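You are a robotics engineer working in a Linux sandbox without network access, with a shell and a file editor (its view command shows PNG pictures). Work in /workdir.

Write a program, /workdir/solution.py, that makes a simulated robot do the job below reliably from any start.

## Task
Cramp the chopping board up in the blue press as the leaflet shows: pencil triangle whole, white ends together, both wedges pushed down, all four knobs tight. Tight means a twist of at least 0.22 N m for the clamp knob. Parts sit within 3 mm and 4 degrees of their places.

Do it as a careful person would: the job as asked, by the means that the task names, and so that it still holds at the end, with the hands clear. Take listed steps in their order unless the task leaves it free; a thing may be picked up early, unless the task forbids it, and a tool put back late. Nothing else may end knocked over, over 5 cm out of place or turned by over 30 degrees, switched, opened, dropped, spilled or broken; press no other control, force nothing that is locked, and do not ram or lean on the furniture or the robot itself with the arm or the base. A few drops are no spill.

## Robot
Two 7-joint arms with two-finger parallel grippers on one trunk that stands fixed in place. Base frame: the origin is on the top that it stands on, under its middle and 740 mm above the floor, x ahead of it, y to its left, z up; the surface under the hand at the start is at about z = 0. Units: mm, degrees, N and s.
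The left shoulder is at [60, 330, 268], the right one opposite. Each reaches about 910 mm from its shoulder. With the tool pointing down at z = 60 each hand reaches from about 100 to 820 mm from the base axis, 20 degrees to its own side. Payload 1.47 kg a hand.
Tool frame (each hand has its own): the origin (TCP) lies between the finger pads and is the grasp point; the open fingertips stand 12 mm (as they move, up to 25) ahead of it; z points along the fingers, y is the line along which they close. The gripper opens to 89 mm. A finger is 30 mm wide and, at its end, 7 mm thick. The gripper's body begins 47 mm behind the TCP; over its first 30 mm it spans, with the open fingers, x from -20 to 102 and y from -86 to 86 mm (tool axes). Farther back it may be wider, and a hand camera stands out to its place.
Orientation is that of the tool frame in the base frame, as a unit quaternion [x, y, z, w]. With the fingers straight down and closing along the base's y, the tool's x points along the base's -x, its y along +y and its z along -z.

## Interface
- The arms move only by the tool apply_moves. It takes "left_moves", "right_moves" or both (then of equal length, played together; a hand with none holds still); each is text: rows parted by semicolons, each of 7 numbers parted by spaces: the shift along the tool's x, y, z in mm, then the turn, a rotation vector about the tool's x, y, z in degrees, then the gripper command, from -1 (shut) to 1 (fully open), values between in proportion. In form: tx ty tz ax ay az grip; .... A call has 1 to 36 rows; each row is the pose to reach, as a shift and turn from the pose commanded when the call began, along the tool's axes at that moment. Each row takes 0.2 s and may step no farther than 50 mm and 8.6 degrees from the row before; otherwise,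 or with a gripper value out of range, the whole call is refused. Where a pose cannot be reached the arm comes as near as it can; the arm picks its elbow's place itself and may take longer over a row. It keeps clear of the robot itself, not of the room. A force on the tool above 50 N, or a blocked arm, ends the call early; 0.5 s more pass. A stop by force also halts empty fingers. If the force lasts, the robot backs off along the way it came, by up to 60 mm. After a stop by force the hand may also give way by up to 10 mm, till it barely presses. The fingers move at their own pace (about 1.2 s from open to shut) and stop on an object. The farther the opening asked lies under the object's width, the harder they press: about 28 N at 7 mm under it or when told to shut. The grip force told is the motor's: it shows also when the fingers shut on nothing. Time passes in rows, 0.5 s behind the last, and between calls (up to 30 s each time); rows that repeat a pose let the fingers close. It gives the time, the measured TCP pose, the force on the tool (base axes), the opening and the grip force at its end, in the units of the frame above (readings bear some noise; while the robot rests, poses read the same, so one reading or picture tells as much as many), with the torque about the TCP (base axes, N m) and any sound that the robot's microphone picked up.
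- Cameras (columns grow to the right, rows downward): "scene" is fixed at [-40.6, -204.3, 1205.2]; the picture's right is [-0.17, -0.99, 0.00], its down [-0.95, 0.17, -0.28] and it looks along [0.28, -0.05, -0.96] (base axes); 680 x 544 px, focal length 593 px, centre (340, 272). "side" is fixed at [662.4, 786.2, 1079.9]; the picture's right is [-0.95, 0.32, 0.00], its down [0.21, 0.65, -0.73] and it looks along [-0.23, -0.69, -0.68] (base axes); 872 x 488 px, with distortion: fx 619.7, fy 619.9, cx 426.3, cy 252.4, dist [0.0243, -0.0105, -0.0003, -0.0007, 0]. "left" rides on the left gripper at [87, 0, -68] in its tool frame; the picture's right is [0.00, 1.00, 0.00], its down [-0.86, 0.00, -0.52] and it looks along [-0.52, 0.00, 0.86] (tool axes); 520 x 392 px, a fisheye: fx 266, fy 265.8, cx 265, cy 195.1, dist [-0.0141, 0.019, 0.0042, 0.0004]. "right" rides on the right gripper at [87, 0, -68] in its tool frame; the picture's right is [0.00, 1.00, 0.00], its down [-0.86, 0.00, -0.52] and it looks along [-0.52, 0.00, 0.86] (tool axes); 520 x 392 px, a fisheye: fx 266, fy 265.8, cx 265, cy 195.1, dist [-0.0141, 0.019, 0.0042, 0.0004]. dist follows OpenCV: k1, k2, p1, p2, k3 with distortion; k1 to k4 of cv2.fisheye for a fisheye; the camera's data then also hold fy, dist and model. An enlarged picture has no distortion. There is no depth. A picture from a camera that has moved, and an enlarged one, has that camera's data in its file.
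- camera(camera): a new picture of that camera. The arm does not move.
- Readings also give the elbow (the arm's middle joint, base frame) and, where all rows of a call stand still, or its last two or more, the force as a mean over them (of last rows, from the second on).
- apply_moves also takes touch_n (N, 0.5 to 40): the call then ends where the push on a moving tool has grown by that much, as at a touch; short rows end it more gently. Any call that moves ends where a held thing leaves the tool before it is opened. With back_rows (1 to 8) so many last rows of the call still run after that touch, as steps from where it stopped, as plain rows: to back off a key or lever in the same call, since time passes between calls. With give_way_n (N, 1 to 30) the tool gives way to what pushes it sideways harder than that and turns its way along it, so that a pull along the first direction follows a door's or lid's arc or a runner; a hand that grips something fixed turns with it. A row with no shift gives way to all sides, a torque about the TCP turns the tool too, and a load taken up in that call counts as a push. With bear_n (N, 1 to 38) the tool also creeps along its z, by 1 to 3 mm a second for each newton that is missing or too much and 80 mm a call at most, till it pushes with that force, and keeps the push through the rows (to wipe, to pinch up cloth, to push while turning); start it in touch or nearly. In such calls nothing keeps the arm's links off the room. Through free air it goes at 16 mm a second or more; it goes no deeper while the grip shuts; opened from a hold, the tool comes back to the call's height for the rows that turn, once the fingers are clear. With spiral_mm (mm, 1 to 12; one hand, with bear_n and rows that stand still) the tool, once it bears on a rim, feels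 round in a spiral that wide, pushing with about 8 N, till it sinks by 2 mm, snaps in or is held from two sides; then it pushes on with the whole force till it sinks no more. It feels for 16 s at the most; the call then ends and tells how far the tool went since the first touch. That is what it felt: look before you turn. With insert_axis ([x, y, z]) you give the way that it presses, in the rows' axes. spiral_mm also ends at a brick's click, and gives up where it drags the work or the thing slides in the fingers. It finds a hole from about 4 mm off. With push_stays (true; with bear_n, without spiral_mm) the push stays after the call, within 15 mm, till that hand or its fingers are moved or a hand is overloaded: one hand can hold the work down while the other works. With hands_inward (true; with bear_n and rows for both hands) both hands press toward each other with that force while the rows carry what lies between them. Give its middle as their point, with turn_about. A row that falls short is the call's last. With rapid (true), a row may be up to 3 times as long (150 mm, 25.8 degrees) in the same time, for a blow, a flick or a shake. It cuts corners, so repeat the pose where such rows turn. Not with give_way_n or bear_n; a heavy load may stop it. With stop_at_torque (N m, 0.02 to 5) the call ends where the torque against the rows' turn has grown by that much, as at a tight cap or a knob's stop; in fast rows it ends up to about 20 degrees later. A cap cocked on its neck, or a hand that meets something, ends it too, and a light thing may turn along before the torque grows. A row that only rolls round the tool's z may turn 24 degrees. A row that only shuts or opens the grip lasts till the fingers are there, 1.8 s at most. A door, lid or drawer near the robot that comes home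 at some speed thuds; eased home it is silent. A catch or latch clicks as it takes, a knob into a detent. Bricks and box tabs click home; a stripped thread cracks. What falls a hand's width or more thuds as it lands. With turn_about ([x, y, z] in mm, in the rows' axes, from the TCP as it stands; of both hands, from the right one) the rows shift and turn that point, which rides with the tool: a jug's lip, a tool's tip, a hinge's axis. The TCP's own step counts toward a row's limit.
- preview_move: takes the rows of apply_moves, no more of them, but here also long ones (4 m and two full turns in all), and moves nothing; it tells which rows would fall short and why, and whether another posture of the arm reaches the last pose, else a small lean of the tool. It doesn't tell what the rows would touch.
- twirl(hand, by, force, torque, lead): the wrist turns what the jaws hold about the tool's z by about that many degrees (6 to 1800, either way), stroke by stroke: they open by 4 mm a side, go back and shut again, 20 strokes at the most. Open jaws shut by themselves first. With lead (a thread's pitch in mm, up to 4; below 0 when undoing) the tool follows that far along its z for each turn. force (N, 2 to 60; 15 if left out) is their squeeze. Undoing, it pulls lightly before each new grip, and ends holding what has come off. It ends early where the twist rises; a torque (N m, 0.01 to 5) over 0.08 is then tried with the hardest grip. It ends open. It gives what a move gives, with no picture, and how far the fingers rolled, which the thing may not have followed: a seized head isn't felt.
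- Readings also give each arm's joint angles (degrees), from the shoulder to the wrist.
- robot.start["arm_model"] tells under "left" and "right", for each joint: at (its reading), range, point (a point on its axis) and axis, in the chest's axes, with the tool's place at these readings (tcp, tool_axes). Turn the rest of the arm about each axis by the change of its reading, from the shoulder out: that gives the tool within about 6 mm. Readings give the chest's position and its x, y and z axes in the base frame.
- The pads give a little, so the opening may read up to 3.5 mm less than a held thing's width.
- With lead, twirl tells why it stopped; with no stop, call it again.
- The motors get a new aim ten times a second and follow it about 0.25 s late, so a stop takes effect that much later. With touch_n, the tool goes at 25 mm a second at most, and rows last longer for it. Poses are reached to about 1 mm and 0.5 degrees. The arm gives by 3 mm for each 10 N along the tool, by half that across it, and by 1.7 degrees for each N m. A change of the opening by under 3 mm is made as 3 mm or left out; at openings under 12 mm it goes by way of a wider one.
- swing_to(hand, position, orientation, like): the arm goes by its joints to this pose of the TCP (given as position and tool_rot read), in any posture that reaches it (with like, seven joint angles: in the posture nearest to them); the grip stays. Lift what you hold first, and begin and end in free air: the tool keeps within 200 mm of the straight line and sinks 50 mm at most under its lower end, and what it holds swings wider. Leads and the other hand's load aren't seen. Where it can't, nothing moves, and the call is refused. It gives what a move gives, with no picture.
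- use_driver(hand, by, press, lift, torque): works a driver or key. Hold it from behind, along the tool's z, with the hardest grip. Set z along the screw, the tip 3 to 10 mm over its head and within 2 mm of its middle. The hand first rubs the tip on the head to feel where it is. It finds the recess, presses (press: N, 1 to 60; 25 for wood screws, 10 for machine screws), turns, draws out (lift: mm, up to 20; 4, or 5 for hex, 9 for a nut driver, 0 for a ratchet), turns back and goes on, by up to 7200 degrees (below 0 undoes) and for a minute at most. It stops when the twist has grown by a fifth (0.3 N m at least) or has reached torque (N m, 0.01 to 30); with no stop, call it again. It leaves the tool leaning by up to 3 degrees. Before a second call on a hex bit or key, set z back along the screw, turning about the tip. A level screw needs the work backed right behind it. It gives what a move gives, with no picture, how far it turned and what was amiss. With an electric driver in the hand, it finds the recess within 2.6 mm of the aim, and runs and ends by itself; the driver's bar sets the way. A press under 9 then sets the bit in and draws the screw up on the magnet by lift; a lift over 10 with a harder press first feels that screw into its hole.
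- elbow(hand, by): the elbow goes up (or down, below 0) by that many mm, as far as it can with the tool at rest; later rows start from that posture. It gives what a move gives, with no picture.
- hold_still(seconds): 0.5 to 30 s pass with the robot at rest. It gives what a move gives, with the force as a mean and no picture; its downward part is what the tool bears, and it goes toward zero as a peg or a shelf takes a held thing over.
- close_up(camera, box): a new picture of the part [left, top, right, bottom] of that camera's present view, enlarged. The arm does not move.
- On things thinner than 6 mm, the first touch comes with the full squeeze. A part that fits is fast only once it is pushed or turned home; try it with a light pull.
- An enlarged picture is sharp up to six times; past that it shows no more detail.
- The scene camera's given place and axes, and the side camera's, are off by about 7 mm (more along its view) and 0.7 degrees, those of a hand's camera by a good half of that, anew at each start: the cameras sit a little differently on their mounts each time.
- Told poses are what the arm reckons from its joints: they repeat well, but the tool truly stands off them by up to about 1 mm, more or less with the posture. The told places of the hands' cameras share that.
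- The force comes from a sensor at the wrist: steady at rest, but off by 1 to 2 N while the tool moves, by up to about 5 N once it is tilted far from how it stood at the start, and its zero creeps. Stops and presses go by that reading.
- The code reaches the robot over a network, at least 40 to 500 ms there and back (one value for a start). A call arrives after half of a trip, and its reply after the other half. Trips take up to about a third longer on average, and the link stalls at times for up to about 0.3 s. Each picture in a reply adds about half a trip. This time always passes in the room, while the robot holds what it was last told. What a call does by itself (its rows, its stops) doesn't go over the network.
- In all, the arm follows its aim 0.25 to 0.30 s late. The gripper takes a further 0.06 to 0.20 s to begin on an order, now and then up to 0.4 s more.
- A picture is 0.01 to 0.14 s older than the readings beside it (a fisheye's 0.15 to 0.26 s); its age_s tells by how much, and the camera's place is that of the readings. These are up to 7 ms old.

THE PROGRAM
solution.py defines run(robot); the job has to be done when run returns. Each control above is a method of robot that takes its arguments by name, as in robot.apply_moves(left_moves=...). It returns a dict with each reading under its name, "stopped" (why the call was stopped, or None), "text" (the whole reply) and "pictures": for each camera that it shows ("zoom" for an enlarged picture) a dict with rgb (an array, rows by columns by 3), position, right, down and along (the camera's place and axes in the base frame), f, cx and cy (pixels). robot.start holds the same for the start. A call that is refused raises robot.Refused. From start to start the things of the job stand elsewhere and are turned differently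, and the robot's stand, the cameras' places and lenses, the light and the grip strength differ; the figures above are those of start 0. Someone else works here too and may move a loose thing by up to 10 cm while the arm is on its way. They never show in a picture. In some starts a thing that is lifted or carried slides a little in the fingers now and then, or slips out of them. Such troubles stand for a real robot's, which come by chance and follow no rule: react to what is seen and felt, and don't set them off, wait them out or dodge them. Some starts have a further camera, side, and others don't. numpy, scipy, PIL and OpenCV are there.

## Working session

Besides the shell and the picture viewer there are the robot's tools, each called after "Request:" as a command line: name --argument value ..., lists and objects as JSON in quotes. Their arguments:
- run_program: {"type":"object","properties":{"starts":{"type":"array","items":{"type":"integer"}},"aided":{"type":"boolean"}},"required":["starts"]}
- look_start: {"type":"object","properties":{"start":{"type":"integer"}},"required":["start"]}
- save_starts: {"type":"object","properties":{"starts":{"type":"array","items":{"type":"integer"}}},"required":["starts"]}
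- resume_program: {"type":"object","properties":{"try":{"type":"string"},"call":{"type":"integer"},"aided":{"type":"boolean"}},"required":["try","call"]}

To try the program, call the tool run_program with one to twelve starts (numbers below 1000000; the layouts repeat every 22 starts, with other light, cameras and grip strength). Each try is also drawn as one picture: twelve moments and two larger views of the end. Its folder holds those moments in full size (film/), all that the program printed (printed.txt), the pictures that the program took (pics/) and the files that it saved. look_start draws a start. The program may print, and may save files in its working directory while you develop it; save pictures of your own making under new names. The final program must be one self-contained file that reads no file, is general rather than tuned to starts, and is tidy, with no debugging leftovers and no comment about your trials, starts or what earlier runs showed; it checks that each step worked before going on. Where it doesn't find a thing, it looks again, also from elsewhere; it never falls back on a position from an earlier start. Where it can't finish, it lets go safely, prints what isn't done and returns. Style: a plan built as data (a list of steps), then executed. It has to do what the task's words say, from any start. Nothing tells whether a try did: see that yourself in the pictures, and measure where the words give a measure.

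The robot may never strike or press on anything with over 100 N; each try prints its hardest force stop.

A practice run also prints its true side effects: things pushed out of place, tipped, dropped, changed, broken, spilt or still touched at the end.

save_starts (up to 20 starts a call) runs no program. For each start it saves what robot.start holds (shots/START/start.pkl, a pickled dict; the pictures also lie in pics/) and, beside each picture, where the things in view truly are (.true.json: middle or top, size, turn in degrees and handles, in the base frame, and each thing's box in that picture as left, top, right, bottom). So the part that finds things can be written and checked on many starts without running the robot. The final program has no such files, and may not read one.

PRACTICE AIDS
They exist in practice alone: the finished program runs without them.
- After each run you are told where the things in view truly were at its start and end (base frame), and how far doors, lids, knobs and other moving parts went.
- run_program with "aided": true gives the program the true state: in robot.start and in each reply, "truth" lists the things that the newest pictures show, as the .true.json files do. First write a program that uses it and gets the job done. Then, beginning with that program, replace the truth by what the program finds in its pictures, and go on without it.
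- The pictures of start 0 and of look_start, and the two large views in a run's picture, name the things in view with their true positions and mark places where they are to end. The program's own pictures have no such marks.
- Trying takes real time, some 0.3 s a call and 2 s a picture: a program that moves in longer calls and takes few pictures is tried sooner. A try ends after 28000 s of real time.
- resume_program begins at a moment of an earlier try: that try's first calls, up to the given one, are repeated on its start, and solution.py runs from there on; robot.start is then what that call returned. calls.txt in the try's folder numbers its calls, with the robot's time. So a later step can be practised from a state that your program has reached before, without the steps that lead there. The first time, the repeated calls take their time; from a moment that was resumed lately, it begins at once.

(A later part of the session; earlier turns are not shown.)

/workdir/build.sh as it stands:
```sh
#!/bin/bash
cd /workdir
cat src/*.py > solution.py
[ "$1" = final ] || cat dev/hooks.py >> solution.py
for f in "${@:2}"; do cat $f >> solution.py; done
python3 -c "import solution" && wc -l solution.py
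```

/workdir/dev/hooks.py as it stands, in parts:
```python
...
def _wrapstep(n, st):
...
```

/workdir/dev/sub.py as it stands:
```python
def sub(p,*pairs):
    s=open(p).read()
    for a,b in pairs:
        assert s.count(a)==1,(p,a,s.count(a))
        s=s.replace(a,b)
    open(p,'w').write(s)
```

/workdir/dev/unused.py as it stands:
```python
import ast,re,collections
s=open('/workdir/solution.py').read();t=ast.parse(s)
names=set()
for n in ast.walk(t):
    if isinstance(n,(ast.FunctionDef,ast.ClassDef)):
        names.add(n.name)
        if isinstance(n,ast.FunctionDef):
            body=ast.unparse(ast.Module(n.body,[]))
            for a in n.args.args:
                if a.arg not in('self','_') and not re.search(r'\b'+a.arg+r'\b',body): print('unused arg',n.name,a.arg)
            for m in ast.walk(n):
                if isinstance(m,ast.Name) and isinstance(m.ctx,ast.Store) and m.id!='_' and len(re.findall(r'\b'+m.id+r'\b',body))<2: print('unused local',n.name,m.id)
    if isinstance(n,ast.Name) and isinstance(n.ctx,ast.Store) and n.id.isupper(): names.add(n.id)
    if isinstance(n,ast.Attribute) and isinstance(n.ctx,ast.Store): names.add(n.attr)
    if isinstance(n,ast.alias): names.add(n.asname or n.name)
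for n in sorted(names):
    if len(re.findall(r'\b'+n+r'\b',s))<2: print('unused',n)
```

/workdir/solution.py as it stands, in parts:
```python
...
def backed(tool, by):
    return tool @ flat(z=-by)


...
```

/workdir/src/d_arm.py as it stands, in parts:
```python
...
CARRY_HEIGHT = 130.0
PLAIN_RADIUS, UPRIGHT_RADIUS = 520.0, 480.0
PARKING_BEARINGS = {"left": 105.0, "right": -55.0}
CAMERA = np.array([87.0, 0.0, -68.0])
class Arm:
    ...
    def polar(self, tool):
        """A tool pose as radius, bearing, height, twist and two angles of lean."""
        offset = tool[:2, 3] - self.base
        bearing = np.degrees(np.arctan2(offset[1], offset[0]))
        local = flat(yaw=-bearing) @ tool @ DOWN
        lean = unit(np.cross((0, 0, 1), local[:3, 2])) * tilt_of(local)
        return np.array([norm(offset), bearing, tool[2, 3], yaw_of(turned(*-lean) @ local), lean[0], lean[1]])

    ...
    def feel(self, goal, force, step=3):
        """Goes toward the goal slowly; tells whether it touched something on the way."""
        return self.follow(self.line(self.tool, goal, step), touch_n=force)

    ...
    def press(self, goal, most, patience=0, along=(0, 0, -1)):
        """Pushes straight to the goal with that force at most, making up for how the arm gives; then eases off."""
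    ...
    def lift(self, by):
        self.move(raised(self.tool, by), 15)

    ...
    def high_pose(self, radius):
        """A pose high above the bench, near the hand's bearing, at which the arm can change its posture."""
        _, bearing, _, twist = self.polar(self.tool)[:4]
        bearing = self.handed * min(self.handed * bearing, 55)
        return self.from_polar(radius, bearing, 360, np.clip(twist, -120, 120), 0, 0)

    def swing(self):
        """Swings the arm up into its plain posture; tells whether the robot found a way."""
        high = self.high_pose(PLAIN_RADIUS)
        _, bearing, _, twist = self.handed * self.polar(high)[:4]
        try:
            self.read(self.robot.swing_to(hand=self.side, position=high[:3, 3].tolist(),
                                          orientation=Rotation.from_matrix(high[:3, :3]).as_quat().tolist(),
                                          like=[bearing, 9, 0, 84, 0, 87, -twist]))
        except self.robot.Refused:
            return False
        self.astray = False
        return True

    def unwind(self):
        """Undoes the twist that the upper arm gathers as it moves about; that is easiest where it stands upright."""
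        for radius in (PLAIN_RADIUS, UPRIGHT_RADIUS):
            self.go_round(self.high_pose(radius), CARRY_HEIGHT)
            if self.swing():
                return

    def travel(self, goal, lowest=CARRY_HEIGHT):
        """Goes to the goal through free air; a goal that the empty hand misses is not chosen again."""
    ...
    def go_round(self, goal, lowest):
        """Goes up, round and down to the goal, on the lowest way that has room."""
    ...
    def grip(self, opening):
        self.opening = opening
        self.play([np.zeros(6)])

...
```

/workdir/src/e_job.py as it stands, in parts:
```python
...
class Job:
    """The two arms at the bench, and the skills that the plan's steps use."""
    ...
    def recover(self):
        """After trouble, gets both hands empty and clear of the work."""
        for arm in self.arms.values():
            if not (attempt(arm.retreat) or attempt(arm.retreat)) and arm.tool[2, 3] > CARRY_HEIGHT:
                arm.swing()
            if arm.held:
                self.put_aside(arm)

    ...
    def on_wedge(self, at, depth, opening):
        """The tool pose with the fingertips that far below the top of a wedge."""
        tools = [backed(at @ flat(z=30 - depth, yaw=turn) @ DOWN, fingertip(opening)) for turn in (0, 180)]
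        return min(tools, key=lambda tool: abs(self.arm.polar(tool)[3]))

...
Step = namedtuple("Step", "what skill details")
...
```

```bash
cd /workdir; python3 - <<'E'
import sys; sys.path.insert(0,'dev')
from sub import sub
sub('src/d_arm.py',
('''    def swing(self):
        """Swings the arm up into its plain posture; tells whether the robot found a way."""
        high = self.high_pose(PLAIN_RADIUS)
''','''    def swing(self, high):
        """Swings the arm to that pose, as near to its plain posture as it can; tells whether it got there."""
'''),
('''        self.astray = False
        return True
''','''        self.astray = False
        return abs(self.joints[2]) < 20
'''),
('''        """Undoes the twist that the upper arm gathers as it moves about; that is easiest where it stands upright."""
        for radius in (PLAIN_RADIUS, UPRIGHT_RADIUS):
            self.go_round(self.high_pose(radius), CARRY_HEIGHT)
            if self.swing():
                return
''','''        """Undoes the twist that the upper arm gathers as it moves about; if need be, in stages."""
        for radius in (PLAIN_RADIUS, UPRIGHT_RADIUS, PLAIN_RADIUS, UPRIGHT_RADIUS - 10, PLAIN_RADIUS):
            high = self.high_pose(radius)
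            self.go_round(high, CARRY_HEIGHT)
            if self.swing(high):
                return
'''))
sub('src/e_job.py',('arm.swing()','arm.swing(arm.high_pose(PLAIN_RADIUS))'))
E
cat src/*.py > solution.py; cat >> solution.py <<'E'

np.set_printoptions(precision=1, suppress=True, linewidth=200)
def run(robot):
    job = Job(robot); arm = job.arm
    def st(tag): print(tag, arm.polar(arm.tool)[:4], 'q', arm.joints)
    arm.opening = 0
    arm.room = lambda *a, **k: 16
    swing = arm.swing
    def traced(h):
        st('before'); r = swing(h); st(f'swing {r}'); return r
    arm.swing = traced
    arm.travel(arm.tool); st('back')
E
cat > dev/deep.py <<'E'

# stress: push one wedge too deep at the start of each seating step
_seat = Job.seat_wedges
def _deep(job):
    k = _S['deep'] = _S.get('deep', int(job.press[0, 3] * 10)) + 1
    wedge = [p for p in job.bench.parts if p.kind == 'wedge'][k % 2]
    arm, tool = job.arm, job.on_wedge(job.press @ wedge.place, 0, 0)
    arm.opening = 0; arm.travel(backed(tool, 30)); arm.grip(0); arm.feel(backed(tool, -8), 2, 1.5)
    arm.press(backed(tool, -3.2), 42, 5, tool[:3, 2]); print('!!FORCED DEEP', arm.tool[2, 3] - tool[2, 3]); arm.lift(25)
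    _seat(job)
for _n in (12, 15): PLAN[_n] = _wrapstep(_n, Step(PLAN[_n].what, _deep, {}))
PLAN = PLAN[:16] + PLAN[-1:]
E
```

```text
(no output)
```

Request:
resume_program --try "035_start20" --call 394

```text
start 20: the program ran to its end; ended at 859 s after 14 calls; force stops 0; side effects: pp caul0 is still touched; picture: runs/040_start20/film.png
truly, at the start (base frame, mm): marked stave middle [372.0, -576.0, 10.0], turned -100.0 degrees; marked stave middle [293.0, -41.0, 10.0], turned 84.0 degrees; marked stave middle [255.0, -496.0, 10.0], turned -92.0 degrees; marked stave middle [197.0, 184.0, 10.0], turned -99.0 degrees; marked stave middle [297.0, -683.0, 10.0], turned -87.0 degrees; marked stave middle [205.0, 34.0, 10.0], turned -92.0 degrees; green packing strip middle [475.0, -133.0, 9.0], turned -5.0 degrees; clamping bar middle [427.0, 297.0, 11.0], turned 175.0 degrees; red wedge middle [615.0, 16.0, 30.0], turned 100.0 degrees; green packing strip middle [525.0, -276.0, 9.0], turned 1.0 degrees; clamping bar middle [467.0, -772.0, 11.0], turned -3.0 degrees; red wedge middle [561.0, 47.0, 30.0], turned -146.0 degrees; clamp knob middle [482.0, -449.0, 15.0], turned 64.0 degrees; clamp knob middle [591.0, -518.0, 15.0], turned 133.0 degrees; clamp knob middle [595.0, -648.0, 15.0], turned -66.0 degrees; clamp knob middle [488.0, 123.0, 15.0], turned 108.0 degrees
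truly, at the end (base frame, mm): marked stave middle [315.0, -161.0, 40.0], turned -90.0 degrees; marked stave middle [315.0, -200.0, 40.0], turned -90.0 degrees; marked stave middle [316.0, -241.0, 40.0], turned -90.0 degrees; marked stave middle [315.0, -283.0, 40.0], turned -90.0 degrees; marked stave middle [316.0, -324.0, 40.0], turned -90.0 degrees; marked stave middle [315.0, -363.0, 40.0], turned -90.0 degrees; green packing strip middle [315.0, -136.0, 39.0], turned -90.0 degrees; clamping bar middle [241.0, -272.0, 98.0], turned 90.0 degrees; red wedge middle [281.0, -406.0, 50.0], turned -90.0 degrees; green packing strip middle [315.0, -391.0, 39.0], turned -90.0 degrees; clamping bar middle [391.0, -269.0, 61.0], turned -90.0 degrees; red wedge middle [349.0, -406.0, 51.0], turned 90.0 degrees; clamp knob middle [482.0, -449.0, 15.0], turned 64.0 degrees; clamp knob middle [591.0, -518.0, 15.0], turned 133.0 degrees; clamp knob middle [595.0, -648.0, 15.0], turned -66.0 degrees; clamp knob middle [488.0, 123.0, 15.0], turned 108.0 degrees
before [ 520.7   21.2  360.  -111.9] q [ 143.8  -21.2 -107.6   83.6  -20.1   89.7  125.7]
swing False [ 520.7   21.2  360.  -111.9] q [ 143.8  -21.2 -107.6   83.6  -20.1   89.7  125.7]
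before [ 479.4   21.2  359.5 -111.9] q [118.6  -5.5 -93.5  94.7  -5.5  84.9 116.1]
swing False [ 479.4   21.2  359.5 -111.9] q [118.6  -5.5 -93.5  94.7  -5.5  84.9 116.1]
before [ 520.    21.2  360.2 -111.5] q [ 146.6  -18.5 -112.9   83.7  -16.9   88.9  123.3]
swing False [ 520.    21.2  360.2 -111.5] q [ 146.6  -18.5 -112.9   83.7  -16.9   88.9  123.3]
before [ 470.    21.2  359.7 -111.5] q [ 129.9    3.9 -111.2   96.8    3.7   84.6  108.5]
swing True [ 470.5   21.1  359.6 -111.6] q [ 26.6  -1.1  -5.4  96.6  -0.1  84.7 111.8]
back [ 193.6   21.   125.3 -111.4] q [ 27.6 -38.4  15.  167.2 -11.1  66.2 134.5]
```

```bash
cd /workdir; python3 - <<'E'
import sys; sys.path.insert(0,'dev')
from sub import sub
sub('src/d_arm.py',
('PLAIN_RADIUS, UPRIGHT_RADIUS = 520.0, 480.0\n','SWING_RADII = (520, 470, 480, 465, 520)\n'),
('for radius in (PLAIN_RADIUS, UPRIGHT_RADIUS, PLAIN_RADIUS, UPRIGHT_RADIUS - 10, PLAIN_RADIUS):','for radius in SWING_RADII:'))
sub('src/e_job.py',('arm.high_pose(PLAIN_RADIUS)','arm.high_pose(SWING_RADII[0])'))
E
./build.sh dev dev/deep.py
```

```text
2118 solution.py
```

Request:
run_program --starts '[20,21,0,14]' --aided true

```text
start 20: the program ran to its end; ended at 1136 s after 539 calls; force stops 0; side effects: none; picture: runs/041_start20/film.png
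truly, at the start (base frame, mm): marked stave middle [372.0, -576.0, 10.0], turned -100.0 degrees; marked stave middle [293.0, -41.0, 10.0], turned 84.0 degrees; marked stave middle [255.0, -496.0, 10.0], turned -92.0 degrees; marked stave middle [197.0, 184.0, 10.0], turned -99.0 degrees; marked stave middle [297.0, -683.0, 10.0], turned -87.0 degrees; marked stave middle [205.0, 34.0, 10.0], turned -92.0 degrees; green packing strip middle [475.0, -133.0, 9.0], turned -5.0 degrees; clamping bar middle [427.0, 297.0, 11.0], turned 175.0 degrees; red wedge middle [615.0, 16.0, 30.0], turned 100.0 degrees; green packing strip middle [525.0, -276.0, 9.0], turned 1.0 degrees; clamping bar middle [467.0, -772.0, 11.0], turned -3.0 degrees; red wedge middle [561.0, 47.0, 30.0], turned -146.0 degrees; clamp knob middle [482.0, -449.0, 15.0], turned 64.0 degrees; clamp knob middle [591.0, -518.0, 15.0], turned 133.0 degrees; clamp knob middle [595.0, -648.0, 15.0], turned -66.0 degrees; clamp knob middle [488.0, 123.0, 15.0], turned 108.0 degrees
truly, at the end (base frame, mm): marked stave middle [316.0, -161.0, 40.0], turned -90.0 degrees; marked stave middle [316.0, -200.0, 40.0], turned -90.0 degrees; marked stave middle [315.0, -241.0, 40.0], turned -90.0 degrees; marked stave middle [316.0, -283.0, 40.0], turned -90.0 degrees; marked stave middle [316.0, -324.0, 40.0], turned -90.0 degrees; marked stave middle [316.0, -363.0, 40.0], turned -90.0 degrees; green packing strip middle [315.0, -136.0, 39.0], turned -90.0 degrees; clamping bar middle [241.0, -269.0, 61.0], turned 90.0 degrees; red wedge middle [282.0, -406.0, 52.0], turned -90.0 degrees; green packing strip middle [316.0, -391.0, 40.0], turned -90.0 degrees; clamping bar middle [391.0, -270.0, 61.0], turned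 -90.0 degrees; red wedge middle [349.0, -406.0, 51.0], turned 90.0 degrees; clamp knob middle [482.0, -449.0, 15.0], turned 64.0 degrees; clamp knob middle [591.0, -518.0, 15.0], turned 133.0 degrees; clamp knob middle [595.0, -648.0, 15.0], turned -66.0 degrees; clamp knob middle [488.0, 123.0, 15.0], turned 108.0 degrees

start 21: the program ran to its end; ended at 1124 s after 581 calls; force stops 0; side effects: none; picture: runs/041_start21/film.png
truly, at the start (base frame, mm): marked stave middle [541.0, -470.0, 10.0], turned -3.0 degrees; marked stave middle [287.0, -9.0, 10.0], turned 89.0 degrees; marked stave middle [406.0, -661.0, 10.0], turned 92.0 degrees; marked stave middle [307.0, 117.0, 10.0], turned -91.0 degrees; marked stave middle [258.0, -553.0, 10.0], turned 77.0 degrees; marked stave middle [315.0, 55.0, 10.0], turned -90.0 degrees; green packing strip middle [494.0, -154.0, 9.0], turned -18.0 degrees; clamping bar middle [343.0, 230.0, 11.0], turned 169.0 degrees; red wedge middle [614.0, 84.0, 30.0], turned -100.0 degrees; green packing strip middle [460.0, -404.0, 9.0], turned 7.0 degrees; clamping bar middle [410.0, -720.0, 11.0], turned 1.0 degrees; red wedge middle [559.0, 88.0, 30.0], turned -57.0 degrees; clamp knob middle [418.0, -836.0, 15.0], turned -75.0 degrees; clamp knob middle [622.0, -574.0, 15.0], turned -107.0 degrees; clamp knob middle [323.0, -850.0, 15.0], turned -82.0 degrees; clamp knob middle [565.0, 30.0, 15.0], turned -118.0 degrees
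truly, at the end (base frame, mm): marked stave middle [316.0, -161.0, 40.0], turned -90.0 degrees; marked stave middle [316.0, -200.0, 40.0], turned -90.0 degrees; marked stave middle [316.0, -241.0, 40.0], turned -90.0 degrees; marked stave middle [316.0, -283.0, 40.0], turned -90.0 degrees; marked stave middle [316.0, -324.0, 40.0], turned -90.0 degrees; marked stave middle [315.0, -363.0, 40.0], turned -90.0 degrees; green packing strip middle [315.0, -136.0, 39.0], turned -90.0 degrees; clamping bar middle [239.0, -270.0, 61.0], turned -90.0 degrees; red wedge middle [281.0, -407.0, 51.0], turned 90.0 degrees; green packing strip middle [316.0, -391.0, 39.0], turned 90.0 degrees; clamping bar middle [389.0, -271.0, 61.0], turned -90.0 degrees; red wedge middle [348.0, -406.0, 50.0], turned 90.0 degrees; clamp knob middle [418.0, -836.0, 15.0], turned -75.0 degrees; clamp knob middle [622.0, -574.0, 15.0], turned -107.0 degrees; clamp knob middle [323.0, -850.0, 15.0], turned -82.0 degrees; clamp knob middle [565.0, 30.0, 15.0], turned -118.0 degrees

start 0: the program ran to its end; ended at 1073 s after 559 calls; force stops 0; side effects: none; picture: runs/041_start0/film.png
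truly, at the start (base frame, mm): marked stave middle [238.0, -575.0, 10.0], turned 104.0 degrees; marked stave middle [241.0, -19.0, 10.0], turned 86.0 degrees; marked stave middle [214.0, -490.0, 10.0], turned -94.0 degrees; marked stave middle [247.0, 131.0, 10.0], turned -90.0 degrees; marked stave middle [265.0, -664.0, 10.0], turned 93.0 degrees; marked stave middle [259.0, 49.0, 10.0], turned -91.0 degrees; green packing strip middle [437.0, -165.0, 9.0], turned -19.0 degrees; clamping bar middle [297.0, 191.0, 11.0], turned -2.0 degrees; red wedge middle [589.0, 13.0, 30.0], turned 21.0 degrees; green packing strip middle [441.0, -428.0, 9.0], turned 19.0 degrees; clamping bar middle [485.0, -821.0, 11.0], turned -174.0 degrees; red wedge middle [327.0, 264.0, 30.0], turned -160.0 degrees; clamp knob middle [425.0, -747.0, 15.0], turned 9.0 degrees; clamp knob middle [531.0, -565.0, 15.0], turned 93.0 degrees; clamp knob middle [556.0, -679.0, 15.0], turned -150.0 degrees; clamp knob middle [426.0, 126.0, 15.0], turned -119.0 degrees
truly, at the end (base frame, mm): marked stave middle [266.0, -161.0, 40.0], turned -90.0 degrees; marked stave middle [266.0, -200.0, 40.0], turned -90.0 degrees; marked stave middle [266.0, -241.0, 40.0], turned -90.0 degrees; marked stave middle [265.0, -283.0, 40.0], turned -90.0 degrees; marked stave middle [266.0, -324.0, 40.0], turned -90.0 degrees; marked stave middle [266.0, -363.0, 40.0], turned -90.0 degrees; green packing strip middle [266.0, -392.0, 39.0], turned -90.0 degrees; clamping bar middle [340.0, -271.0, 61.0], turned -90.0 degrees; red wedge middle [300.0, -406.0, 51.0], turned -90.0 degrees; green packing strip middle [266.0, -136.0, 39.0], turned 90.0 degrees; clamping bar middle [189.0, -271.0, 61.0],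 turned 90.0 degrees; red wedge middle [231.0, -406.0, 51.0], turned 90.0 degrees; clamp knob middle [425.0, -747.0, 15.0], turned 9.0 degrees; clamp knob middle [531.0, -565.0, 15.0], turned 93.0 degrees; clamp knob middle [556.0, -679.0, 15.0], turned -150.0 degrees; clamp knob middle [426.0, 126.0, 15.0], turned -119.0 degrees

start 14: the program ran to its end; ended at 1166 s after 520 calls; force stops 0; side effects: none; picture: runs/041_start14/film.png
truly, at the start (base frame, mm): marked stave middle [303.0, -542.0, 10.0], turned -93.0 degrees; marked stave middle [299.0, 13.0, 10.0], turned 90.0 degrees; marked stave middle [332.0, -480.0, 10.0], turned -91.0 degrees; marked stave middle [241.0, 215.0, 10.0], turned -88.0 degrees; marked stave middle [182.0, -604.0, 10.0], turned 92.0 degrees; marked stave middle [277.0, 115.0, 10.0], turned -103.0 degrees; green packing strip middle [495.0, -99.0, 9.0], turned 7.0 degrees; clamping bar middle [437.0, 320.0, 11.0], turned -4.0 degrees; red wedge middle [504.0, 255.0, 30.0], turned 98.0 degrees; green packing strip middle [560.0, -558.0, 9.0], turned 140.0 degrees; clamping bar middle [389.0, -683.0, 11.0], turned 0.0 degrees; red wedge middle [589.0, 88.0, 30.0], turned -95.0 degrees; clamp knob middle [482.0, -270.0, 15.0], turned 51.0 degrees; clamp knob middle [454.0, -385.0, 15.0], turned 94.0 degrees; clamp knob middle [236.0, -750.0, 15.0], turned -56.0 degrees; clamp knob middle [521.0, 182.0, 15.0], turned -102.0 degrees
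truly, at the end (base frame, mm): marked stave middle [315.0, -111.0, 40.0], turned -90.0 degrees; marked stave middle [316.0, -150.0, 40.0], turned -90.0 degrees; marked stave middle [316.0, -191.0, 40.0], turned -90.0 degrees; marked stave middle [315.0, -233.0, 40.0], turned -90.0 degrees; marked stave middle [316.0, -273.0, 40.0], turned -90.0 degrees; marked stave middle [316.0, -312.0, 40.0], turned -90.0 degrees; green packing strip middle [315.0, -86.0, 39.0], turned -90.0 degrees; clamping bar middle [240.0, -220.0, 61.0], turned -90.0 degrees; red wedge middle [282.0, -356.0, 51.0], turned -90.0 degrees; green packing strip middle [315.0, -341.0, 40.0], turned 90.0 degrees; clamping bar middle [391.0, -221.0, 61.0], turned -90.0 degrees; red wedge middle [351.0, -357.0, 52.0], turned 90.0 degrees; clamp knob middle [482.0, -270.0, 15.0], turned 51.0 degrees; clamp knob middle [454.0, -385.0, 15.0], turned 94.0 degrees; clamp knob middle [236.0, -750.0, 15.0], turned -56.0 degrees; clamp knob middle [521.0, 182.0, 15.0], turned -102.0 degrees
```

```bash
cd /workdir; for d in runs/041_start*; do echo "== $d"; grep -E '!!|^END|cramped|^Not done|push_down.*->|slide_wedge|swing\(|===== 1[25] |inspect\(wedge' $d/printed.txt | sed -E 's/\(wedge\(([0-9.]+)[^)]*\)/(\1/; s/sup .*//' | cut -c1-140; done
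```

```text
== runs/041_start0
!!TROUBLE the stave 4 slipped out of the fingers
!!TROUBLE the right arm was stopped: stopped in row 2 (right hand): the held thing left the tool; the commanded pose is now the measured one
#359 t696 ===== 12 push both wedges down {} real850
!!FORCED DEEP -3.0081165716923266
#379   push_down(298.5) -> -3.01 
#383   inspect(298.5 (34.0,-136.5,50.9 y-90.0 t4.8) 0.35) -> None [0.4 0.1 0.  0.3] 
#397   push_down(230.5) -> 0.59 
#401   inspect(230.5 (-34.0,-136.5,50.9 y-90.0 t4.8) 0.35) -> None [ 0.3 -1.3  0.   0. ] 
#409   push_down(298.9) -> -2.91 
#409 t785 >> slide_wedge(298.9 [ 0.  -0.2  2.9])
#428   push_down(298.9) -> -0.11 
#434   push_down(230.8) -> 0.39 
#457   swing(right (368.8,-748.4,360.0 y5.5 t0.0)) -> True [-51.   9.  -3.  84.   1.  86. -60.]
#475 t919 ===== 15 see that the wedges are still home {} real1149
!!FORCED DEEP -2.9081165716923323
#495   push_down(298.9) -> -0.01 
#499   inspect(298.9 (34.0,-136.5,50.9 y-90.0 t4.8) 0.35) -> None [2.2 0.8 0.  0.2] 
#499 t960 >> slide_wedge(300.7 [-2.2  0.  -0. ])
#515   inspect(300.7 (34.0,-136.5,50.9 y-90.0 t4.8) 0.35) -> None [0.6 0.6 0.  0.2] 
#523   push_down(230.8) -> -3.01 
#528   inspect(230.8 (-34.0,-136.5,50.9 y-90.0 t4.8) 0.35) -> None [0.5 0.4 0.  0.2] 
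#536   push_down(299.1) -> 0.39 
#542   push_down(231.0) -> -3.11 
#542 t1046 >> slide_wedge(231.0 [-0.  -0.3  3.1])
#558   push_down(231.0) -> 0.49 
The board is cramped up.
END calls 559 pics 67 t1073.4 real1368
== runs/041_start14
#339 t771 ===== 12 push both wedges down {} real893
!!FORCED DEEP -2.608116571692335
#362   push_down(281.4) -> -0.41 
#366   inspect(281.4 (-34.0,-136.5,50.9 y-90.0 t4.8) 0.35) -> None [-1.   1.4  0.   0. ] 
#374   push_down(349.4) -> -2.91 
#376   inspect(349.4 (34.0,-136.5,50.9 y-90.0 t4.8) 0.35) -> None [1.2 0.3 0.  0.4] 
#383   push_down(280.4) -> -0.61 
#389   push_down(350.6) -> -2.91 
#389 t877 >> slide_wedge(350.6 [ 0.  -0.2  2.9])
#412   push_down(350.6) -> 0.49 
#448 t1013 ===== 15 see that the wedges are still home {} real1237
!!FORCED DEEP -3.4081165716923323
#468   push_down(280.4) -> -3.51 
#472   inspect(280.4 (-34.0,-136.5,50.9 y-90.0 t4.8) 0.35) -> None [0.1 0.8 0.  0.1] 
#483   push_down(350.6) -> 0.79 
#485   inspect(350.6 (34.0,-136.5,50.9 y-90.0 t4.8) 0.35) -> None [ 1.7 -1.   0.   0. ] 
#492   push_down(281.5) -> -3.21 
#492 t1114 >> slide_wedge(281.5 [ 0.  -0.3  3.2])
#513   push_down(281.5) -> 0.29 
#519   push_down(351.0) -> 0.59 
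The board is cramped up.
END calls 520 pics 60 t1166.0 real1471
== runs/041_start20
!!TROUBLE a finger met something beside the stave 1
!!TROUBLE the stave 6 slipped out of the fingers
#365 t769 ===== 12 push both wedges down {} real908
!!FORCED DEEP -3.2081165716923294
#385   push_down(349.8) -> -3.21 
#388   inspect(349.8 (34.0,-136.5,50.9 y-90.0 t4.8) 0.35) -> None [0.9 0.1 0.  0. ] 
#394   push_down(281.8) -> 0.69 
#398   inspect(281.8 (-34.0,-136.5,50.9 y-90.0 t4.8) 0.35) -> None [ 0.6 -0.8  0.   0.3] 
#406   push_down(350.6) -> -3.21 
#406 t853 >> slide_wedge(350.6 [-0.  -0.3  3.2])
#421   push_down(350.6) -> 0.49 
#426   push_down(282.3) -> 0.59 
#461 t979 ===== 15 see that the wedges are still home {} real1175
!!FORCED DEEP -2.9081165716923323
#483   push_down(350.6) -> 0.29 
#485   inspect(350.6 (34.0,-136.5,50.9 y-90.0 t4.8) 0.35) -> None [ 1.8 -1.6  0.   0.2] 
#485 t1025 >> slide_wedge(351.5 [-1.8  0.  -0. ])
#498   inspect(351.5 (34.0,-136.5,50.9 y-90.0 t4.8) 0.35) -> None [ 0.6 -1.7  0.   0.3] 
#504   push_down(282.3) -> -2.71 
#508   inspect(282.3 (-34.0,-136.5,50.9 y-90.0 t4.8) 0.35) -> None [1.4 0.1 0.  0. ] 
#515   push_down(350.3) -> 0.49 
#521   push_down(283.1) -> -2.81 
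#521 t1104 >> slide_wedge(283.1 [-0.  -0.2  2.8])
#538   push_down(283.1) -> 0.79 
The board is cramped up.
END calls 539 pics 74 t1136.0 real1434
== runs/041_start21
!!TROUBLE the stave 3 slipped out of the fingers
!!TROUBLE the stave 5 slipped out of the fingers
#379 t747 ===== 12 push both wedges down {} real878
!!FORCED DEEP -2.7081165716923294
#408   push_down(279.6) -> 0.39 
#412   inspect(279.6 (-34.0,-136.5,50.9 y-90.0 t4.8) 0.35) -> None [-0.4 -1.6  0.   0.1] 
#420   push_down(347.6) -> -2.81 
#422   inspect(347.6 (34.0,-136.5,50.9 y-90.0 t4.8) 0.35) -> None [-1.7 -0.3  0.   0.3] 
#429   push_down(279.2) -> 0.19 
#435   push_down(345.9) -> -2.71 
#435 t843 >> slide_wedge(345.9 [ 0.  -0.2  2.7])
#454   push_down(345.9) -> -0.51 
#492 t966 ===== 15 see that the wedges are still home {} real1172
!!FORCED DEEP -2.8081165716923238
#514   push_down(279.2) -> -2.91 
#518   inspect(279.2 (-34.0,-136.5,50.9 y-90.0 t4.8) 0.35) -> None [-0.3 -0.8  0.   0.1] 
#525   push_down(345.9) -> -0.51 
#527   inspect(345.9 (34.0,-136.5,50.9 y-90.0 t4.8) 0.35) -> None [-2.9 -1.2  0.   0.7] 
#527 t1037 >> slide_wedge(344.7 [ 2.9 -0.   0. ])
#542   inspect(344.7 (34.0,-136.5,50.9 y-90.0 t4.8) 0.35) -> None [-0.8 -1.   0.   0.1] 
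#549   push_down(279.3) -> -2.81 
#549 t1075 >> slide_wedge(279.3 [ 0.  -0.2  2.8])
#574   push_down(279.3) -> 0.79 
#580   push_down(346.8) -> -0.91 
The board is cramped up.
END calls 581 pics 73 t1124.3 real1384
```

```bash
cd /workdir; ./build.sh final; python3 dev/unused.py; awk 'length>120' solution.py | wc -l; grep -n -E "_S\b|open\(|truth" solution.py; tail -14 solution.py; md5sum solution.py
```

```text
1999 solution.py
0
    Step("take the hands away", Job.withdraw, {}),
]
ATTEMPTS = 8


def run(robot):
    job = Job(robot)
    for number, step in enumerate(PLAN):
        if not any((tries == 0 or attempt(job.recover)) and attempt(step.skill, job, **step.details)
                   for tries in range(ATTEMPTS)):
            attempt(job.withdraw)
            print("Not done:", "; ".join(step.what for step in PLAN[number:]))
            return
    print("The board is cramped up.")
18dc6f742863f471c9b790755b751493  solution.py
```

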